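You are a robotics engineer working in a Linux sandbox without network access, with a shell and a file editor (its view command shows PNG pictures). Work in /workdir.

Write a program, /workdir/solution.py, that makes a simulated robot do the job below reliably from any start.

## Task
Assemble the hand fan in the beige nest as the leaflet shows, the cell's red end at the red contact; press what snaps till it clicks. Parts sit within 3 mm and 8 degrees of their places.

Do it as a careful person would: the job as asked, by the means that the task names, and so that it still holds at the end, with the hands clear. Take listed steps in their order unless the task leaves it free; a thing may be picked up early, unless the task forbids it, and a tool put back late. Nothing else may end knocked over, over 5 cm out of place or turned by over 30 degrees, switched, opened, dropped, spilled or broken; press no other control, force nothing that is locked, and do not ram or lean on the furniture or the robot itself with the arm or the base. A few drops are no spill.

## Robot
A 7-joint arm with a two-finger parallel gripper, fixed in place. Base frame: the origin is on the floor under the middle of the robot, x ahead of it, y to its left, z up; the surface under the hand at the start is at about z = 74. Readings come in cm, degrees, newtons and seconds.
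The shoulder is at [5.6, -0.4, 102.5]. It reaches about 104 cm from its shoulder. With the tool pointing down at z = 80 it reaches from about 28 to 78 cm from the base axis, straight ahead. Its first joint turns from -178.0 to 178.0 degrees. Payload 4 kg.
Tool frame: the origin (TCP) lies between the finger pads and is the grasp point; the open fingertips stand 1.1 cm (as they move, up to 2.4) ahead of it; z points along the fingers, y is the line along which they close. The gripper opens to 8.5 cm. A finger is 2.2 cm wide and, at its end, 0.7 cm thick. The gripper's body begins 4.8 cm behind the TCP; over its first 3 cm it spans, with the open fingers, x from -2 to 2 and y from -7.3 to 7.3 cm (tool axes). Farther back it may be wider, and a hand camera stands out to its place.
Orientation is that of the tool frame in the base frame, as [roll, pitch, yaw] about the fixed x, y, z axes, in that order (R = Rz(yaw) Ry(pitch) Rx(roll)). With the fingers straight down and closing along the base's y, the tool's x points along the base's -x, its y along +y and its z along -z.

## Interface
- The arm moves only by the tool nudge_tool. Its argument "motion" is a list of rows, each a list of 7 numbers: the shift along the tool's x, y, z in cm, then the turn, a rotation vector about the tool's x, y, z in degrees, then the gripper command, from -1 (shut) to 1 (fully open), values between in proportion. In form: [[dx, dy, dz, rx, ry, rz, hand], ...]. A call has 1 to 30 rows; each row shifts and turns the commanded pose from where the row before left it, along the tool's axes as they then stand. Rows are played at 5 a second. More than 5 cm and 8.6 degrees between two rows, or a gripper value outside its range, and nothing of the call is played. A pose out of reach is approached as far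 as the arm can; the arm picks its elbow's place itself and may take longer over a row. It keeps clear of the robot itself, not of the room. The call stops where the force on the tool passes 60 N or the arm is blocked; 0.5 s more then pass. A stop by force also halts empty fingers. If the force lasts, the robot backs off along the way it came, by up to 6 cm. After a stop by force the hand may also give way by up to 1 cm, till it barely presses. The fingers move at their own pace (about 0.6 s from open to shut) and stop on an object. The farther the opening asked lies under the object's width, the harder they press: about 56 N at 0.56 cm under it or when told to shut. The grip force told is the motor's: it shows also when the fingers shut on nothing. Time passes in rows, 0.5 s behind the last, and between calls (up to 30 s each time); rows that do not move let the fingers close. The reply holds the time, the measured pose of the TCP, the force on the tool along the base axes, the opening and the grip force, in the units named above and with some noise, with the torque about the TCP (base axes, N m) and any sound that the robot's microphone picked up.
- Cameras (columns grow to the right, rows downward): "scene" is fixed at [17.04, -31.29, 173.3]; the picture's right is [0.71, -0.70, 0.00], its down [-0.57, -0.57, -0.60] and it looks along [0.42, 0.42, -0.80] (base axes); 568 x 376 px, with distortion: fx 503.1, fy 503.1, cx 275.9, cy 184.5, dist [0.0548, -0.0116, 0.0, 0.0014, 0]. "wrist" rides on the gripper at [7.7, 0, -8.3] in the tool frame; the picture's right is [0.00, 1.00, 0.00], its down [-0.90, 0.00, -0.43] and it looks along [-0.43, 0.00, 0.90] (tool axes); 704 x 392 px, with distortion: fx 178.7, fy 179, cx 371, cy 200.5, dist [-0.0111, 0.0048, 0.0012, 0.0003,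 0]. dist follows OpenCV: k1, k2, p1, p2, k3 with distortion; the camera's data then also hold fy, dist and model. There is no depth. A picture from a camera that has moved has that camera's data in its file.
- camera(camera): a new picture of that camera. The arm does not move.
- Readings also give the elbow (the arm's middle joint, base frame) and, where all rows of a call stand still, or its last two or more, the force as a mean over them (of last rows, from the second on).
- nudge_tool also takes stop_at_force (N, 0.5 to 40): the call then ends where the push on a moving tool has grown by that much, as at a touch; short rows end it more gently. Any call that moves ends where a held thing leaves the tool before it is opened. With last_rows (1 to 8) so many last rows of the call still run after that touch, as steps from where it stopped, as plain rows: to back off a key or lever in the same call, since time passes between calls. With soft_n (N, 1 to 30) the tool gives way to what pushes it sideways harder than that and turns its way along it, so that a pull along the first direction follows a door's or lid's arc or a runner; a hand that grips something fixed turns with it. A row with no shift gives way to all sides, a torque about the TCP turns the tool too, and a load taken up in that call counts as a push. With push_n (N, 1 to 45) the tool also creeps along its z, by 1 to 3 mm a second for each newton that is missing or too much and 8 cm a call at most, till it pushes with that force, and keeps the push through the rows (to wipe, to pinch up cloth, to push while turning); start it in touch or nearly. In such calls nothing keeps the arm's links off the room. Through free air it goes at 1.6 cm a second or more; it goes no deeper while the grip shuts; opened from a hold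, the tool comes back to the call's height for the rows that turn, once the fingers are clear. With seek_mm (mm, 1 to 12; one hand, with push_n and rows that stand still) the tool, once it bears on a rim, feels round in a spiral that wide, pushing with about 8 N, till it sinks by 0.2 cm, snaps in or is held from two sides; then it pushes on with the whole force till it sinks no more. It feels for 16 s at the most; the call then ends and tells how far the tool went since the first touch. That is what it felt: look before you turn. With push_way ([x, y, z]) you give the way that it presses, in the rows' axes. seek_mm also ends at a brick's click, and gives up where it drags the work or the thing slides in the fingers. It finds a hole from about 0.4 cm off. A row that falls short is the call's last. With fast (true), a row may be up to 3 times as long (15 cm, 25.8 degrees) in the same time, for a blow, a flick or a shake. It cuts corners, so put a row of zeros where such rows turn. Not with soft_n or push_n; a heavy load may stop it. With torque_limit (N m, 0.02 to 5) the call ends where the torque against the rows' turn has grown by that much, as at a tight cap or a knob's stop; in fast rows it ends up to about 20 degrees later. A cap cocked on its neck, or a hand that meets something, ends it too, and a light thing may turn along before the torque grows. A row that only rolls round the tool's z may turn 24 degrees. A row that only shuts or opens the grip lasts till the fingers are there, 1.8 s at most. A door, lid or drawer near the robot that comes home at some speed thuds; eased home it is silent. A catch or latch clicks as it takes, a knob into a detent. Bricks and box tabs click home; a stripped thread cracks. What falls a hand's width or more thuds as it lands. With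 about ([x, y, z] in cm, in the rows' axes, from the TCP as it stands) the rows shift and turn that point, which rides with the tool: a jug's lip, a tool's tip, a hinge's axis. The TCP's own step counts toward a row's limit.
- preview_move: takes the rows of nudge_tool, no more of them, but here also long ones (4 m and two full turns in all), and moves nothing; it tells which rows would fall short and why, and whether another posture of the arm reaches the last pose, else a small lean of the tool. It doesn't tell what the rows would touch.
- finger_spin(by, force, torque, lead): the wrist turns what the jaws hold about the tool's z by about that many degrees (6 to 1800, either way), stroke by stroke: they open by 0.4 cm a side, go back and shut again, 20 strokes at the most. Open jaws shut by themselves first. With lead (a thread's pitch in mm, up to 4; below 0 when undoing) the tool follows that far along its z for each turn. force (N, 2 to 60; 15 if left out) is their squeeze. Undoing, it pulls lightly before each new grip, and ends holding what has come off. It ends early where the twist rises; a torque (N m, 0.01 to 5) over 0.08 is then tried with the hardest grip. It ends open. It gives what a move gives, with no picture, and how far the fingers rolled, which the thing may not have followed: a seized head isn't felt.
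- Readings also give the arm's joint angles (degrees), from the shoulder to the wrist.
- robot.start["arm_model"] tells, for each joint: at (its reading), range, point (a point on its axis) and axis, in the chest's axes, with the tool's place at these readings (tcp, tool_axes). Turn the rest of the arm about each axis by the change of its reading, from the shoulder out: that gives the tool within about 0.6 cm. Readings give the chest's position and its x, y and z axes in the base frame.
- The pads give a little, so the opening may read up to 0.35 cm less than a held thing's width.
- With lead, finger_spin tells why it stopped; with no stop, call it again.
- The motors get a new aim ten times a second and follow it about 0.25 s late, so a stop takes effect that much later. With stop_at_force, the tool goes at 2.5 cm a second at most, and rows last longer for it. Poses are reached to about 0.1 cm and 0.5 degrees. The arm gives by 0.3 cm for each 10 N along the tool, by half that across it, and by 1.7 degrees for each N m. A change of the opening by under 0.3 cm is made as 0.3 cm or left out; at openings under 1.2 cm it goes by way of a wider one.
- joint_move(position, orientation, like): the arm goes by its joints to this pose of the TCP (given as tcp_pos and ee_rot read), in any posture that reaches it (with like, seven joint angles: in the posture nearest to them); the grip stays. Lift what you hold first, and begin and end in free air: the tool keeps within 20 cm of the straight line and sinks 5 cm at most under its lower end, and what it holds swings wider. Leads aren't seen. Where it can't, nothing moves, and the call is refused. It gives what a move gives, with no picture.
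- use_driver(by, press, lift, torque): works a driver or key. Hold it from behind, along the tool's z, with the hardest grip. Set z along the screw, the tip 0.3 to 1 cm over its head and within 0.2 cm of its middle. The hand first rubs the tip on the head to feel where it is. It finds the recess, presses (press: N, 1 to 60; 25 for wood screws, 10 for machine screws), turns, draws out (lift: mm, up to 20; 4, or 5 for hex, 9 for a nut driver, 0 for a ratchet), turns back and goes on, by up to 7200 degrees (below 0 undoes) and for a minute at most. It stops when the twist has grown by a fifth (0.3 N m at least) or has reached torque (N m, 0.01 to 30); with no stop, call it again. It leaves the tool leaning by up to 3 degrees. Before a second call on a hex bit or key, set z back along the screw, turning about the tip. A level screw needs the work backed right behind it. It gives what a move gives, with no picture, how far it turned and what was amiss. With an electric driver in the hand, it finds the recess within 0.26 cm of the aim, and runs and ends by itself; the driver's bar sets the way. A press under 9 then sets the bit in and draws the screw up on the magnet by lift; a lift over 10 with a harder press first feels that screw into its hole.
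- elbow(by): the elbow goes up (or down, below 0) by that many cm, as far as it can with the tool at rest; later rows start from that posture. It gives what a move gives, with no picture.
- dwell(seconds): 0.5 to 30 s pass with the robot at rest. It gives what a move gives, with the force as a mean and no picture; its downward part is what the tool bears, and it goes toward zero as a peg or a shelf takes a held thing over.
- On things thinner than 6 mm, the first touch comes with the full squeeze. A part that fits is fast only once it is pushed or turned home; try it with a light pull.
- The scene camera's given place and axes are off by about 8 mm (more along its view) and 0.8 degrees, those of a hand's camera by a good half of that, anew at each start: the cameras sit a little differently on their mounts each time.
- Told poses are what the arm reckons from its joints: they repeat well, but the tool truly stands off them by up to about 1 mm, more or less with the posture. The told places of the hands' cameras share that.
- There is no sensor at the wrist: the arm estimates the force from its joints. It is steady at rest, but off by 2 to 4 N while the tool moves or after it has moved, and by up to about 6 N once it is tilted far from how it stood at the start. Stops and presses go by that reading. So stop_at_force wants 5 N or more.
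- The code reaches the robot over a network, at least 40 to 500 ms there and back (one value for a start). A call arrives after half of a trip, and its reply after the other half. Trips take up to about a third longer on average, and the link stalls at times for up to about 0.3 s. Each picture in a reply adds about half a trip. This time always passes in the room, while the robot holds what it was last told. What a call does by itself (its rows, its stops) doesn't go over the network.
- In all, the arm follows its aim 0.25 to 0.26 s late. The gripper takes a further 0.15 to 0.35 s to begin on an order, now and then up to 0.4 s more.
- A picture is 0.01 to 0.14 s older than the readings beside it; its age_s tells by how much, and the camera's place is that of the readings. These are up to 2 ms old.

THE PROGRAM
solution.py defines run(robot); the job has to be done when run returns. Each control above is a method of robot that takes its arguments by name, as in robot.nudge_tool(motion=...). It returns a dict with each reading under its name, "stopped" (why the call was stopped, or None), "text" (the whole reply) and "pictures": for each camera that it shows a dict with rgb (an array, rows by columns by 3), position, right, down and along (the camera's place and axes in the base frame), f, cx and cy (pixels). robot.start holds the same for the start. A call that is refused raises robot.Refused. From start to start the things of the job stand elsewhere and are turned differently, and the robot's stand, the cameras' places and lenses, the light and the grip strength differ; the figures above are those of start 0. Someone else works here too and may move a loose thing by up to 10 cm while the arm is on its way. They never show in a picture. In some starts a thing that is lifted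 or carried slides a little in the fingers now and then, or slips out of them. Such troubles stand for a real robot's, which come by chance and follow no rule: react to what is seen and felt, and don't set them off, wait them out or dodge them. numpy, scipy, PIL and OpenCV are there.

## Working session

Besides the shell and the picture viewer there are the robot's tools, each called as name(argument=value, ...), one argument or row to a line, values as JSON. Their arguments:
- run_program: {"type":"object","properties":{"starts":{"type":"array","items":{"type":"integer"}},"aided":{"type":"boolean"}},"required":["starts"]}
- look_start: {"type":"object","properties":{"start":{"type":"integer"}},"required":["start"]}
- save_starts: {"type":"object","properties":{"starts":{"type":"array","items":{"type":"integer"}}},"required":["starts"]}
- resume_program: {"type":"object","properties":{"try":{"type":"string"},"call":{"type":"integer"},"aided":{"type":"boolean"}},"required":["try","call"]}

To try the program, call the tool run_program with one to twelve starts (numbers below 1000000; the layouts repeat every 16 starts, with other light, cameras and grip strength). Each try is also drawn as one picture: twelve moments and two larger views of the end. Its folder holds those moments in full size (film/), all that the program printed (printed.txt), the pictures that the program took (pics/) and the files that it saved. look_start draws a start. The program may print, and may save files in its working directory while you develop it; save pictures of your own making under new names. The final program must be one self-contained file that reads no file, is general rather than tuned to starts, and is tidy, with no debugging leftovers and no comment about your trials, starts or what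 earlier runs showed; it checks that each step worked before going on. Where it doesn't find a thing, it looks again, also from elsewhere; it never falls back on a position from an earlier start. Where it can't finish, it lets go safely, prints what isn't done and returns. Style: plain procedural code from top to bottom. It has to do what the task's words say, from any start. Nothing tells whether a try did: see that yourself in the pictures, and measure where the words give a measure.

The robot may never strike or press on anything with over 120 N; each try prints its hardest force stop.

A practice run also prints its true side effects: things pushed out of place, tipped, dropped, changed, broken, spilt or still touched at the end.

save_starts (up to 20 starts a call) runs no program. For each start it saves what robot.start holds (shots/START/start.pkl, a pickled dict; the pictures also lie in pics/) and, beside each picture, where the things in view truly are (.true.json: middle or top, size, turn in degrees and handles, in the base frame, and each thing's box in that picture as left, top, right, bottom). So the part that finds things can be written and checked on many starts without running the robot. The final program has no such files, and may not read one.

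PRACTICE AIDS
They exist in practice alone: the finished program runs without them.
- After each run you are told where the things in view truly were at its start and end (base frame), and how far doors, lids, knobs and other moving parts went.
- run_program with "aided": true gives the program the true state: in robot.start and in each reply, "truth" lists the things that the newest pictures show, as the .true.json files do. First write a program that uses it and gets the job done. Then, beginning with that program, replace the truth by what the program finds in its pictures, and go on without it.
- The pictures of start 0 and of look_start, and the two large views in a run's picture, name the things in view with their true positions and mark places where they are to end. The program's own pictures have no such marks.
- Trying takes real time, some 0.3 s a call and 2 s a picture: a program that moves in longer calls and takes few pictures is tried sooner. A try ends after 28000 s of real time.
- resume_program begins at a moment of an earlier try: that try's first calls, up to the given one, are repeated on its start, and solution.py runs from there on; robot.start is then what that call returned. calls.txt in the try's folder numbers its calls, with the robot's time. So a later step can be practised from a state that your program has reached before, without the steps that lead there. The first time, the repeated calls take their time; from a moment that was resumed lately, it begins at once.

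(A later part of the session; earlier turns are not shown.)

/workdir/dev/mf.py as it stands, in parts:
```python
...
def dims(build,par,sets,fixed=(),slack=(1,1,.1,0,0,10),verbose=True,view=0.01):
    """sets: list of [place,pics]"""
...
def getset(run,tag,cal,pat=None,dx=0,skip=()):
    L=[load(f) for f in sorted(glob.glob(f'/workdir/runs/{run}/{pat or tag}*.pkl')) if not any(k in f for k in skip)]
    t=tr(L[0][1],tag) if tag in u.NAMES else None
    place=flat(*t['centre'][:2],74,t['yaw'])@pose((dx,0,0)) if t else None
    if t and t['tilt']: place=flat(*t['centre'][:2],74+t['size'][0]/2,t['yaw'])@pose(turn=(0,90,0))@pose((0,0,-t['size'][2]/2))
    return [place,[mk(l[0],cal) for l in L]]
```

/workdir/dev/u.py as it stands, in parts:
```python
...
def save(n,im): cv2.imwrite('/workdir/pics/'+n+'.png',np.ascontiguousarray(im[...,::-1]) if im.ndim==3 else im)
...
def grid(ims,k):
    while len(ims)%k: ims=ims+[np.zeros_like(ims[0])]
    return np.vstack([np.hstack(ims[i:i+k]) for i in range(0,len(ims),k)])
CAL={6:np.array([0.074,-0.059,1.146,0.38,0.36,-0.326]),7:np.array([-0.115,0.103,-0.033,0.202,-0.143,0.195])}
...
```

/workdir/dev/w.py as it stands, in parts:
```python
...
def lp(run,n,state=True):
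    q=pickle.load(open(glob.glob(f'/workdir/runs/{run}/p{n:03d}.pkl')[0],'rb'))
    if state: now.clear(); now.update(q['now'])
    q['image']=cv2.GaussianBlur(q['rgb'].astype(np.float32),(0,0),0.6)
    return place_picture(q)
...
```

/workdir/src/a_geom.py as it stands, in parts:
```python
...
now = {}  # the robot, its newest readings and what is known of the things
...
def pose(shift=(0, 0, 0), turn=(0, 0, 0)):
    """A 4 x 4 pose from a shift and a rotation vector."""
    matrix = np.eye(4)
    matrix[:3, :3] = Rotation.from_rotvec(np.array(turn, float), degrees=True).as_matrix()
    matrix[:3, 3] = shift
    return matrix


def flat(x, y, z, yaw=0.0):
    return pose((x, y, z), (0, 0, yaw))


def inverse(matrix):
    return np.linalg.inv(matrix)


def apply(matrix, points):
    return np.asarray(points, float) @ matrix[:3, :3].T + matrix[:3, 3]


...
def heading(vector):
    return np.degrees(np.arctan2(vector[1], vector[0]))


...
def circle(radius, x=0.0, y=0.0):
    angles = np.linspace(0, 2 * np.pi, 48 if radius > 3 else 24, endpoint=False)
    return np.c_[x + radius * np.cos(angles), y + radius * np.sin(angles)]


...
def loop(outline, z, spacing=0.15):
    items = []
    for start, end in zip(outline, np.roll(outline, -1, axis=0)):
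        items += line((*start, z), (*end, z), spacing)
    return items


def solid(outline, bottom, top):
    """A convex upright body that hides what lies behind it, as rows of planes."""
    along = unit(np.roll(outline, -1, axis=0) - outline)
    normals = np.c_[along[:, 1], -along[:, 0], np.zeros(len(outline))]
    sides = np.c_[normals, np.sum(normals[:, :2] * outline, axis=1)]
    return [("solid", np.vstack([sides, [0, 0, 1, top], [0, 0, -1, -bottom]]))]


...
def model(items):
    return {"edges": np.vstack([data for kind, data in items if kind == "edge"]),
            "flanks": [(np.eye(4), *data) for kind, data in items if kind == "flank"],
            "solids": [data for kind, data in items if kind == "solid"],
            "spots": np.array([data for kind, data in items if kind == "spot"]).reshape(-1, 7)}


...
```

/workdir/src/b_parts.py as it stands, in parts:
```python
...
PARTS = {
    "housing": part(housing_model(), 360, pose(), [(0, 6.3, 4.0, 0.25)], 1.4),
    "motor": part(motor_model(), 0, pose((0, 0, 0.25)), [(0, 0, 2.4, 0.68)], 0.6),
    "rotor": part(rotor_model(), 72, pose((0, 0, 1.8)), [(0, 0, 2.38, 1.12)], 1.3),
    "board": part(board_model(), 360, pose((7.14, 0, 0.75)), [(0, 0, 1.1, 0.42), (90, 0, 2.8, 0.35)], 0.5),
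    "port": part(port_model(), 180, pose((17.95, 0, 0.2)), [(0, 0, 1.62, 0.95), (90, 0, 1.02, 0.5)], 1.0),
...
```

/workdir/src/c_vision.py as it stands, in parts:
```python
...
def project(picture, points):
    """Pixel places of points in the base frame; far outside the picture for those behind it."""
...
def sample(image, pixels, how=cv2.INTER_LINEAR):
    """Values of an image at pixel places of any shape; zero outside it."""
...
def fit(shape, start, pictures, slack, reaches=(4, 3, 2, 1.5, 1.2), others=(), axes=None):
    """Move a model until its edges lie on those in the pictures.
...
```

View /workdir/pics/t.png

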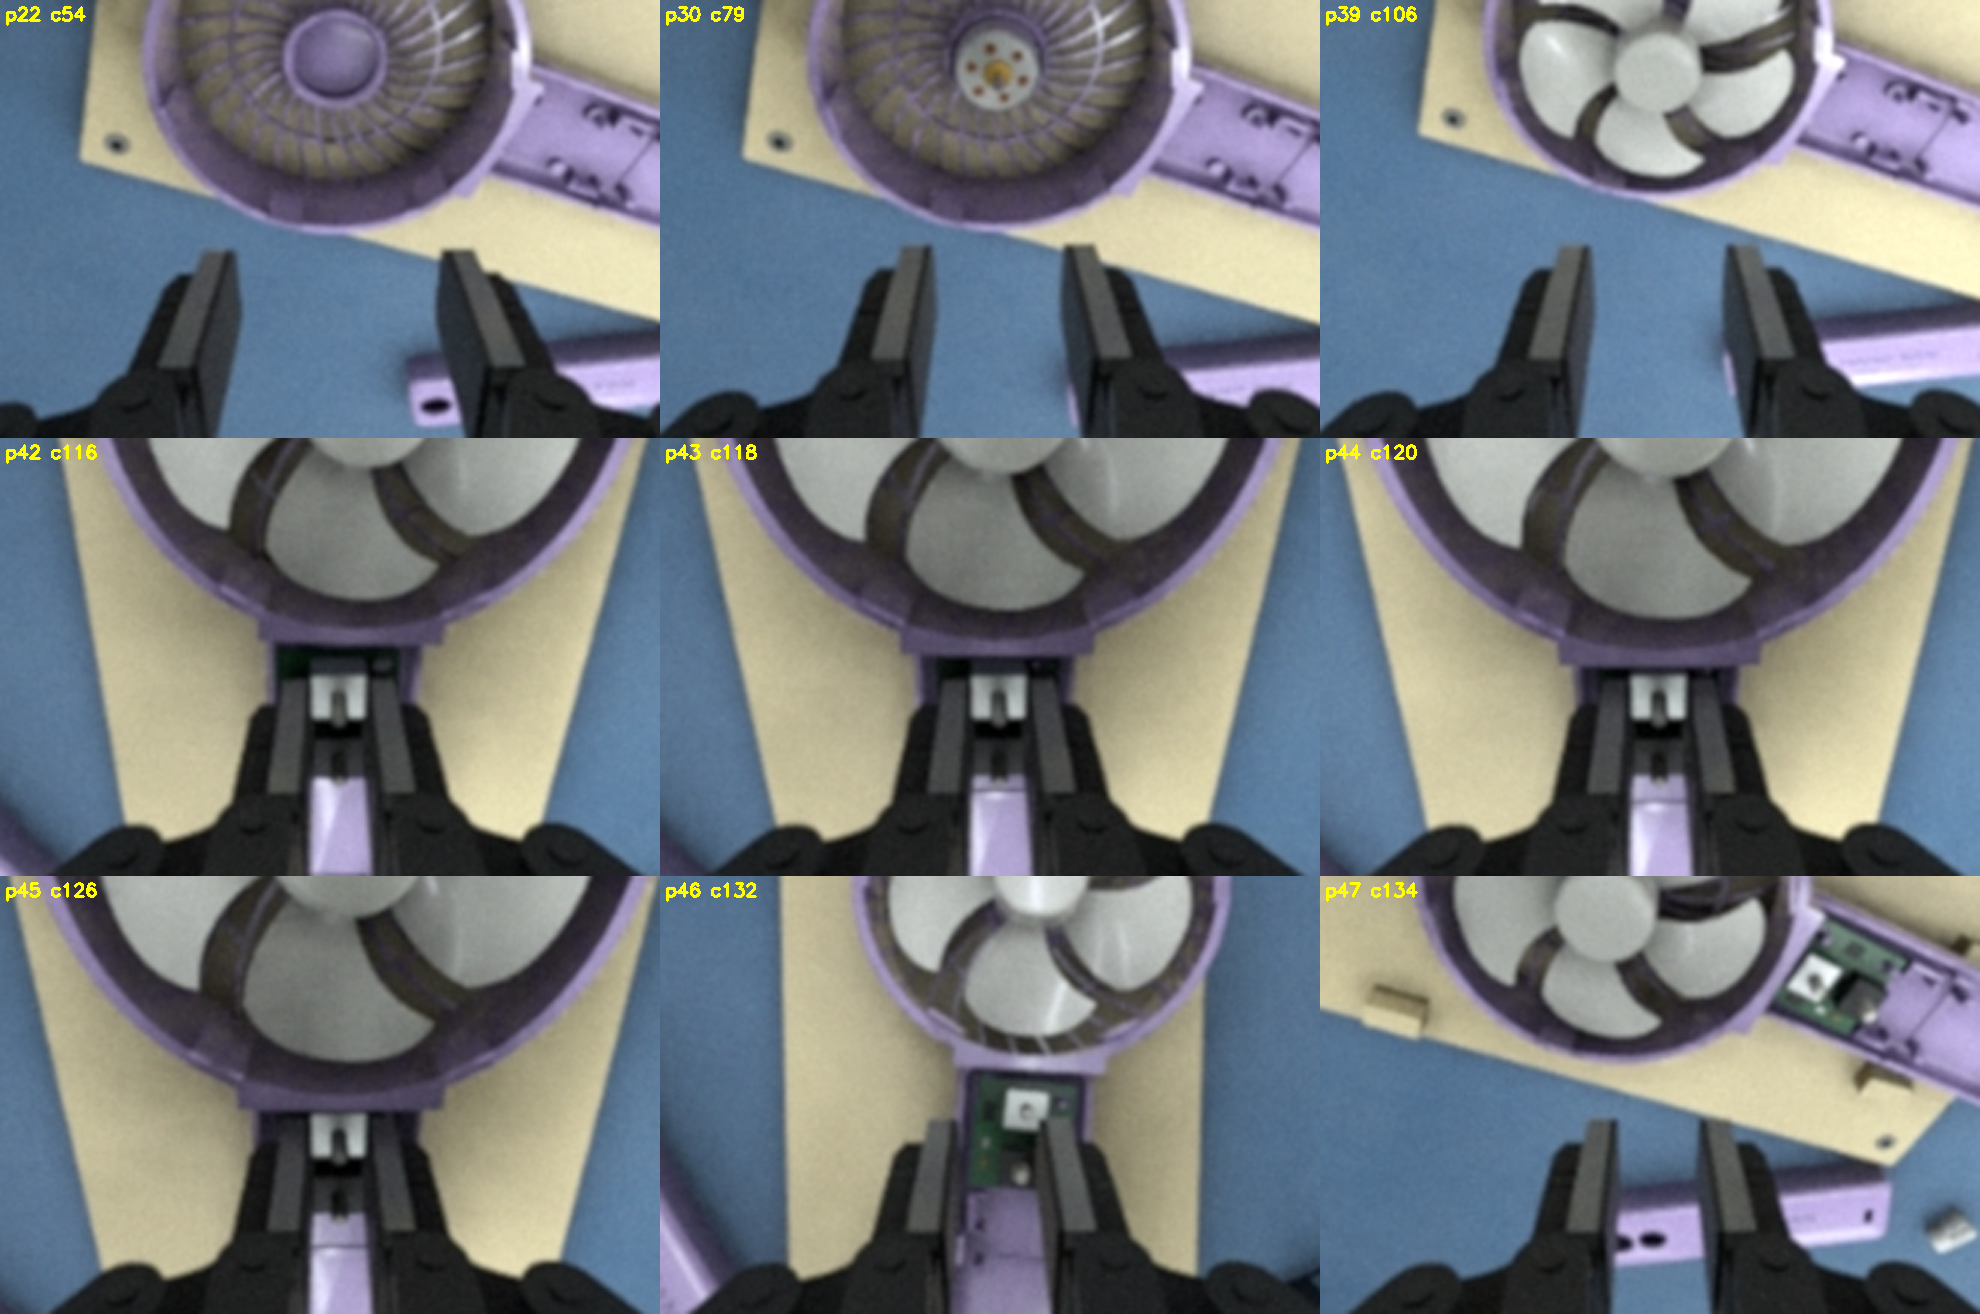

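```bash
cd /workdir && cat dev/mf.py | head -70; cat > /tmp/a.py <<'E'
exec(open('/workdir/dev/w.py').read())
ims=[]
sh=PARTS['motor']['shape']
for n in (23,24,25,27,29,30):
    p=lp('012_start22',n)
    if n<=24: pl=now['things']['motor']['place']
    elif n<=27: pl=p['tool']@now['held']['pose']
    else: pl=now['housing']@pose((0,0,.33))
    c=project(p,apply(pl,(0,0,1.1))); w=50; k=400/w
    M=np.array([[k,0,200-k*c[0]],[0,k,200-k*c[1]]])
    im=cv2.warpAffine(np.ascontiguousarray(p['rgb']),M,(400,400),flags=cv2.INTER_LANCZOS4); ims.append((255*(im/255)**.6).astype(np.uint8))
save('t',grid(ims,3))
E
python3 /tmp/a.py
```

```text
"""offline: dimension fitting"""
import sys,os,glob,pickle; sys.path.insert(0,'/workdir/dev')
import u
from u import save,grid,load,tr,CAL
exec(open('/workdir/src/a_geom.py').read()); exec(open('/workdir/src/c_vision.py').read())
np.set_printoptions(precision=3,suppress=True,linewidth=160)
def mk(p,cal):
    T=np.eye(4); T[:3,:3]=Rotation.from_matrix(np.stack([p['right'],p['down'],p['along']],1)).as_matrix(); T[:3,3]=p['position']
    q={k:p[k] for k in('f','fy','cx','cy','dist')}; q['told']=T; q['pose']=T@pose(cal[:3],cal[3:]); q['rgb']=p['rgb']
    q['image']=cv2.GaussianBlur(p['rgb'].astype(np.float32),(0,0),0.6)
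    dark=(q['image'].max(2)<62).astype(np.uint8); dark[:200]=0; n,l=cv2.connectedComponents(dark); m=np.isin(l,np.setdiff1d(l[-1],[0])).astype(np.uint8)
    q['clear']=1-cv2.dilate(m,np.ones((15,15),np.uint8)); q['clear'][:5]=0;q['clear'][-5:]=0;q['clear'][:,:5]=0;q['clear'][:,-5:]=0
    return q
def show(pic,shape,place,size=400,others=(),box=None):
    pts,px,nm=visible_edges(shape,place,pic,others)
    if len(px)==0: return np.zeros((size,size,3),np.uint8)
    lo,hi=px.min(0),px.max(0); c=(lo+hi)/2; w=(hi-lo).max()*1.15+8
    if box is not None: c=project(pic,apply(place,box[0])); w=box[1]
    k=size/w; M=np.array([[k,0,size/2-k*c[0]],[0,k,size/2-k*c[1]]])
    im=cv2.warpAffine(np.ascontiguousarray(pic['rgb']),M,(size,size),flags=cv2.INTER_CUBIC)
    off,st=find_edges(pic,px,nm,1.2)
    for p,o,s in zip(px,off,st):
        q=M@[*p,1]; cv2.circle(im,(int(round(q[0]*16)),int(round(q[1]*16))),20,(0,255,0) if abs(o)<0.8 and s>6 else (255,0,0),-1,cv2.LINE_AA,4)
    return im
def dims(build,par,sets,fixed=(),slack=(1,1,.1,0,0,10),verbose=True,view=0.01):
    """sets: list of [place,pics]"""
    par=dict(par); keys=[k for k in par if k not in fixed]; p0=np.array([par[k] for k in keys])
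    for st in sets: st[0]=fit(build(**par),st[0],st[1],slack,(5,4,3,2,2))[0]
    fr=np.flatnonzero(slack); nk=len(keys); N0=nk+len(fr)*len(sets); allp=[p for st in sets for p in st[1]]; N=N0+3*len(allp); dv=np.zeros(3*len(allp))
    for reach in (2.5,2,2,1.5,1.5,1.2,1.2,1.2):
        sh=build(**par); alt=[build(**{**par,k:par[k]+1e-4}) for k in keys]; J=[];O=[];Sg=[]
        for si,(place,pics) in enumerate(sets):
            for pic in pics:
                eye=apply(inverse(place),pic['pose'][:3,3]); E=outline_of(sh,eye)[:,:3]
                pts,px,nm=visible_edges(sh,place,pic)
                if len(pts)<3: continue
                idx=np.argmin(norm(pts[:,None]-E[None]),1); o,s=find_edges(pic,px,nm,reach); j=np.zeros((len(pts),N))
                for a,al in enumerate(alt):
                    E2=outline_of(al,eye)[:,:3]
                    if len(E2)==len(E): j[:,a]=np.sum((project(pic,apply(place,E2[idx]))-px)*nm,1)/1e-4
                for a,k in enumerate(fr):
                    d=np.eye(6)[k]*1e-3; A=pose(place[:3,3]); j[:,nk+si*len(fr)+a]=np.sum((project(pic,apply(A@pose(d[:3],d[3:])@inverse(A)@place,pts))-px)*nm,1)/1e-3
                pi=[k for k,q in enumerate(allp) if q is pic][0]
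                for a in range(3): j[:,N0+3*pi+a]=-np.sum((project(pic,apply(place,pts)+np.eye(3)[a]*1e-3)-px)*nm,1)/1e-3
                J.append(j);O.append(o);Sg.append(s)
        J=np.vstack(J);O=np.concatenate(O);t=np.clip((np.concatenate(Sg)-4)/20,0,1); st=np.zeros(N)
        K=np.diag(np.r_[np.ones(nk)/0.1**2,np.ones(N0-nk)*0.01,np.ones(N-N0)/view**2])
        for w in np.geomspace(reach,0.3*reach,6):
            W=t/(1+((O-J@st)/w)**2)**2; st=np.linalg.solve(J.T@(J*W[:,None])+K,J.T@(O*W)-K@np.r_[np.zeros(N0),dv])
        for a,k in enumerate(keys): par[k]+=st[a]
        dv+=st[N0:]
        for a,q in enumerate(allp): q['pose']=pose(st[N0+3*a:N0+3*a+3])@q['pose']
        for si,s_ in enumerate(sets):
            d=np.zeros(6); d[fr]=st[nk+si*len(fr):nk+(si+1)*len(fr)]; A=pose(s_[0][:3,3]); s_[0]=A@pose(d[:3],d[3:])@inverse(A)@s_[0]
    if verbose: print(' '.join(f'{k}={v:.3f}' for k,v in par.items()),'| dv',dv.reshape(-1,3).std(0),'med',np.median(abs(O[t>0.5])).round(2),[ (s_[0][:3,3],float(heading(s_[0][:3,0]).round(2))) for s_ in sets])
    return par
def getset(run,tag,cal,pat=None,dx=0,skip=()):
    L=[load(f) for f in sorted(glob.glob(f'/workdir/runs/{run}/{pat or tag}*.pkl')) if not any(k in f for k in skip)]
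    t=tr(L[0][1],tag) if tag in u.NAMES else None
    place=flat(*t['centre'][:2],74,t['yaw'])@pose((dx,0,0)) if t else None
    if t and t['tilt']: place=flat(*t['centre'][:2],74+t['size'][0]/2,t['yaw'])@pose(turn=(0,90,0))@pose((0,0,-t['size'][2]/2))
    return [place,[mk(l[0],cal) for l in L]]
```

View /workdir/pics/t.png

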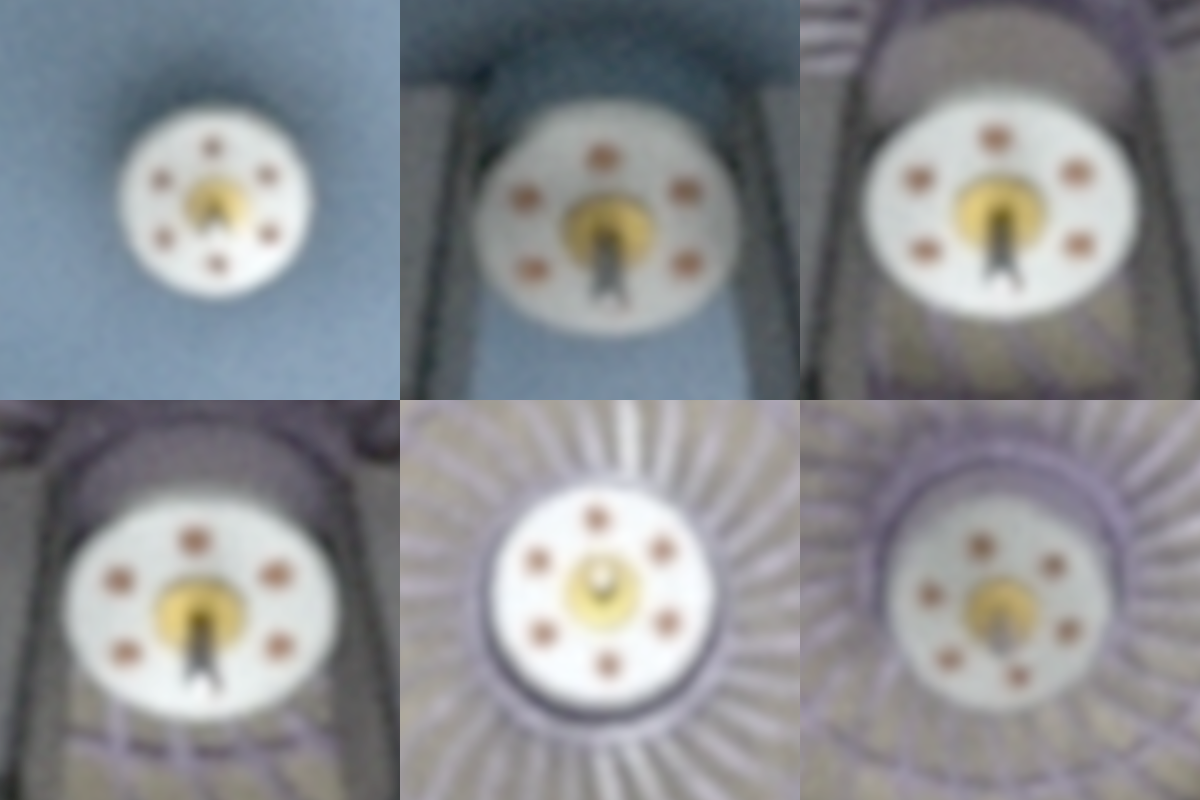

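```bash
cd /workdir && cat > /tmp/a.py <<'E'
exec(open('/workdir/dev/w.py').read())
def dots(p,pl,z):
    st=np.arange(-1.1,1.1,.01); P=apply(pl,np.dstack(np.meshgrid(st,st,z)))
    im=sample(p['image'],project(p,P),cv2.INTER_CUBIC); d=(im[...,0]-im[...,2])/(im.sum(2)); d=cv2.GaussianBlur(d,(0,0),5)
    X,Y=np.meshgrid(st,st); d[(np.hypot(X,Y)<.58)|(np.hypot(X,Y)>1)]=-1; pts=[]
    for k in range(6):
        i=np.unravel_index(d.argmax(),d.shape); pts.append((X[i],Y[i])); d[np.hypot(X-X[i],Y-Y[i])<.4]=-1
    pts=np.array(pts); a=np.arctan2(pts[:,1],pts[:,0]); a0=np.angle(np.exp(7j*a).sum())/7; k=np.round((a-a0)/(2*np.pi/7))
    r=least_squares(lambda v:(pts-v[:2]-v[2]*np.c_[np.cos(v[3]+k*2*np.pi/7),np.sin(v[3]+k*2*np.pi/7)]).ravel(),[0,0,.76,a0]); 
    return r.x[:3],np.abs(r.fun).mean().round(3)
def mm(r,z,boss=True):
    it=solid(circle(1.2),0,1.15)+loop(circle(r),z)
    if boss: it+=solid(circle(.405),1.2,1.41)+loop(circle(.405),1.41)+solid(circle(.14),1.4,2.3)
    return model(it)
for n in (23,24,25,26,29,30):
    p=lp('012_start22',n)
    if n<=24: pl=now['things']['motor']['place']
    elif n<=27: pl=p['tool']@now['held']['pose']
    else: pl=now['housing']@pose((0,0,.33))
    pl=flat(*pl[:3,3],heading(p['tool'][:3,0]))
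    for _ in range(2): c,res=dots(p,pl,1.25); pl=pl@pose((c[0],c[1],0))
    out=[(inverse(pl)@fit(m,pl@pose((.08,0,0)),[p],(.2,.2,0,0,0,0))[0])[:2,3] for m in (mm(1.145,1.24),mm(1.145,1.24,0),mm(1.17,1.2),mm(1.17,1.2,0))]
    print(n,c[2].round(3),res,pl[:3,3],(inverse(p['tool'])@pl)[:3,3] if 23<n<28 else (inverse(now['housing'])@pl)[:3,3],*out)
E
python3 /tmp/a.py
```

```text
23 0.667 0.102 [60.482 39.594 74.   ] [-26.619   7.015  -1.176] [ 0.004 -0.168] [ 0.008 -0.163] [-0.014 -0.164] [-0.016 -0.16 ]
24 0.71 0.1 [60.483 39.402 74.   ] [-0.025 -0.04   3.045] [-0.073 -0.074] [-0.116 -0.103] [-0.021 -0.086] [-0.125 -0.097]
25 0.755 0.086 [53.792 12.802 76.676] [-0.262  0.026  3.044] [ 0.121 -0.034] [ 0.114 -0.033] [ 0.086 -0.033] [ 0.084 -0.035]
26 0.774 0.089 [53.922 12.676 76.154] [-0.311  0.044  3.044] [ 0.173 -0.017] [ 0.17  -0.017] [ 0.139 -0.018] [ 0.135 -0.023]
29 0.755 0.079 [53.891 12.838 75.506] [ 0.05  -0.031  0.33 ] [ 0.087 -0.051] [ 0.085 -0.05 ] [ 0.094 -0.052] [ 0.094 -0.047]
30 0.753 0.077 [53.962 12.872 75.506] [0.018 0.04  0.33 ] [-0.056  0.037] [-0.082  0.038] [-0.066  0.044] [-0.085  0.051]
```

```bash
cd /workdir && sed -i 's/7j\*a).sum())\/7/6j*a).sum())\/6/; s/np.pi\/7/np.pi\/6/g; s/for k in range(6)/for k in range(5)/' /tmp/a.py && python3 /tmp/a.py
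```

```text
23 0.634 0.053 [60.537 39.531 74.   ] [-26.556   7.07   -1.176] [-0.006 -0.086] [-0.001 -0.081] [-0.023 -0.081] [-0.025 -0.079]
24 0.766 0.005 [60.443 39.242 74.   ] [-0.151  0.068  3.044] [0.014 0.002] [0.008 0.002] [0.089 0.022] [-0.005  0.003]
25 0.767 0.004 [53.827 12.914 76.676] [-0.151  0.063  3.044] [0.012 0.003] [0.005 0.003] [-0.024  0.002] [-0.027 -0.002]
26 0.767 0.005 [53.939 12.836 76.154] [-0.151  0.063  3.044] [0.017 0.001] [0.012 0.001] [-0.02  -0.002] [-0.021 -0.003]
29 0.755 0.003 [53.947 12.954 75.506] [-0.065  0.027  0.33 ] [-0.027  0.006] [-0.029  0.006] [-0.018  0.002] [-0.011  0.007]
30 0.752 0.002 [53.837 12.863 75.506] [ 0.025 -0.085  0.33 ] [0.053 0.002] [0.031 0.003] [0.046 0.01 ] [0.029 0.015]
```

```bash
cd /workdir && sed -i '/^for n in/,$d' /tmp/a.py && cat >> /tmp/a.py <<'E'
import mf
def run(ps,pl0):
  for z in (1.15,1.25,1.35,1.45,1.55):
    o=[]
    for p in ps:
        pl=flat(*pl0[:3,3],0)
        pl=fit(mm(1.15,z,0),pl,[p],(.3,.3,0,0,0,0))[0]
        for _ in range(2): c,res=dots(p,pl,z); pl=pl@pose((c[0],c[1],0))
        o.append([*pl[:2,3],c[2],res])
    o=np.array(o); o=o[o[:,3]<.02]; print(z,len(o),o[:,:2].mean(0),o[:,:2].std(0),o[:,2])
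p=lp('012_start22',23); pl=now['things']['motor']['place']
run([p,lp('012_start22',24)],pl)
run([lp('012_start22',29),lp('012_start22',30)],now['housing']@pose((0,0,.33)))
for r,c in (('007_start6',6),('007_start7',7)):
    pl,ps=mf.getset(r,'mot',mf.CAL[c]); print(r,len(ps),pl[:3,3]); run(ps,pl)
E
python3 /tmp/a.py
```

```text
1.15 2 [60.46  39.314] [0.079 0.119] [0.743 0.773]
1.25 2 [60.505 39.346] [0.061 0.104] [0.738 0.766]
1.35 2 [60.551 39.379] [0.044 0.092] [0.734 0.758]
1.45 2 [60.594 39.413] [0.023 0.08 ] [0.729 0.753]
1.55 2 [60.639 39.446] [0.006 0.068] [0.725 0.742]
1.15 2 [53.872 12.908] [0.075 0.06 ] [0.762 0.758]
1.25 2 [53.893 12.907] [0.054 0.045] [0.756 0.752]
1.35 2 [53.915 12.91 ] [0.032 0.03 ] [0.752 0.748]
1.45 2 [53.936 12.911] [0.012 0.014] [0.745 0.745]
1.55 2 [53.955 12.91 ] [0.01  0.003] [0.74  0.737]
007_start6 6 [60.4 39.5 74. ]
1.15 3 [60.288 39.684] [0.015 0.014] [0.766 0.766 0.767]
1.25 4 [60.315 39.628] [0.051 0.093] [0.763 0.762 0.764 0.755]
1.35 4 [60.291 39.656] [0.017 0.049] [0.755 0.754 0.756 0.749]
1.45 5 [60.266 39.692] [0.021 0.023] [0.748 0.748 0.752 0.739 0.741]
1.55 6 [60.244 39.674] [0.073 0.062] [0.742 0.74  0.744 0.725 0.737 0.731]
007_start7 5 [70.   1.8 74. ]
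1.15 0 [nan nan] [nan nan] []
1.25 0 [nan nan] [nan nan] []
1.35 0 [nan nan] [nan nan] []
1.45 0 [nan nan] [nan nan] []
1.55 0 [nan nan] [nan nan] []/tmp/a.py:4: RuntimeWarning: invalid value encountered in divide
  im=sample(p['image'],project(p,P),cv2.INTER_CUBIC); d=(im[...,0]-im[...,2])/(im.sum(2)); d=cv2.GaussianBlur(d,(0,0),5)
/tmp/a.py:24: RuntimeWarning: Mean of empty slice.
  o=np.array(o); o=o[o[:,3]<.02]; print(z,len(o),o[:,:2].mean(0),o[:,:2].std(0),o[:,2])
numpy/_core/_methods.py:136: RuntimeWarning: invalid value encountered in divide
  ret = um.true_divide(
numpy/_core/_methods.py:222: RuntimeWarning: Degrees of freedom <= 0 for slice
  ret = _var(a, axis=axis, dtype=dtype, out=out, ddof=ddof,
numpy/_core/_methods.py:180: RuntimeWarning: invalid value encountered in divide
  arrmean = um.true_divide(arrmean, div, out=arrmean,
numpy/_core/_methods.py:211: RuntimeWarning: invalid value encountered in divide
  ret = um.true_divide(
```

```bash
cd /workdir && cat > /tmp/a.py <<'E'
exec(open('/workdir/dev/w.py').read())
import mf
def b(r,z,rb,zb): return model(solid(circle(1.1),0,z-.05)+loop(circle(r),z)+loop(circle(rb),zb)+solid(circle(.14),1.4,2.3))
p=lp('012_start22',23); pl=now['things']['motor']['place']
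S=[[pl@pose((-.1,-.1,0)),[p]]]
S=[[pose((60.594,39.41,74)),[p,lp('012_start22',24)]],[now['housing']@pose((0,0,.33)) if 0 else pose((53.94,12.91,75.5)),[lp('012_start22',29),lp('012_start22',30)]]]
for r,c in (('007_start6',6),('007_start7',7)):
    S.append(mf.getset(r,'mot',mf.CAL[c]))
for s in S: print(mf.dims(b,dict(r=1.15,z=1.45,rb=.4,zb=1.6),[s],slack=(1,1,0,0,0,0),verbose=True) and '')
E
python3 /tmp/a.py
```

```text
r=1.144 z=1.595 rb=0.342 zb=1.628 | dv [0.001 0.001 0.   ] med 0.18 [(array([60.671, 39.529, 74.   ]), 0.0)]

r=1.135 z=1.405 rb=0.387 zb=1.488 | dv [0. 0. 0.] med 0.12 [(array([53.943, 12.907, 75.5  ]), 0.0)]

r=1.141 z=1.276 rb=0.405 zb=1.446 | dv [0.003 0.002 0.002] med 0.21 [(array([60.278, 39.682, 74.   ]), 38.0)]

r=1.197 z=1.470 rb=0.417 zb=1.587 | dv [0. 0. 0.] med 0.07 [(array([69.656,  1.752, 74.   ]), -103.0)]
```

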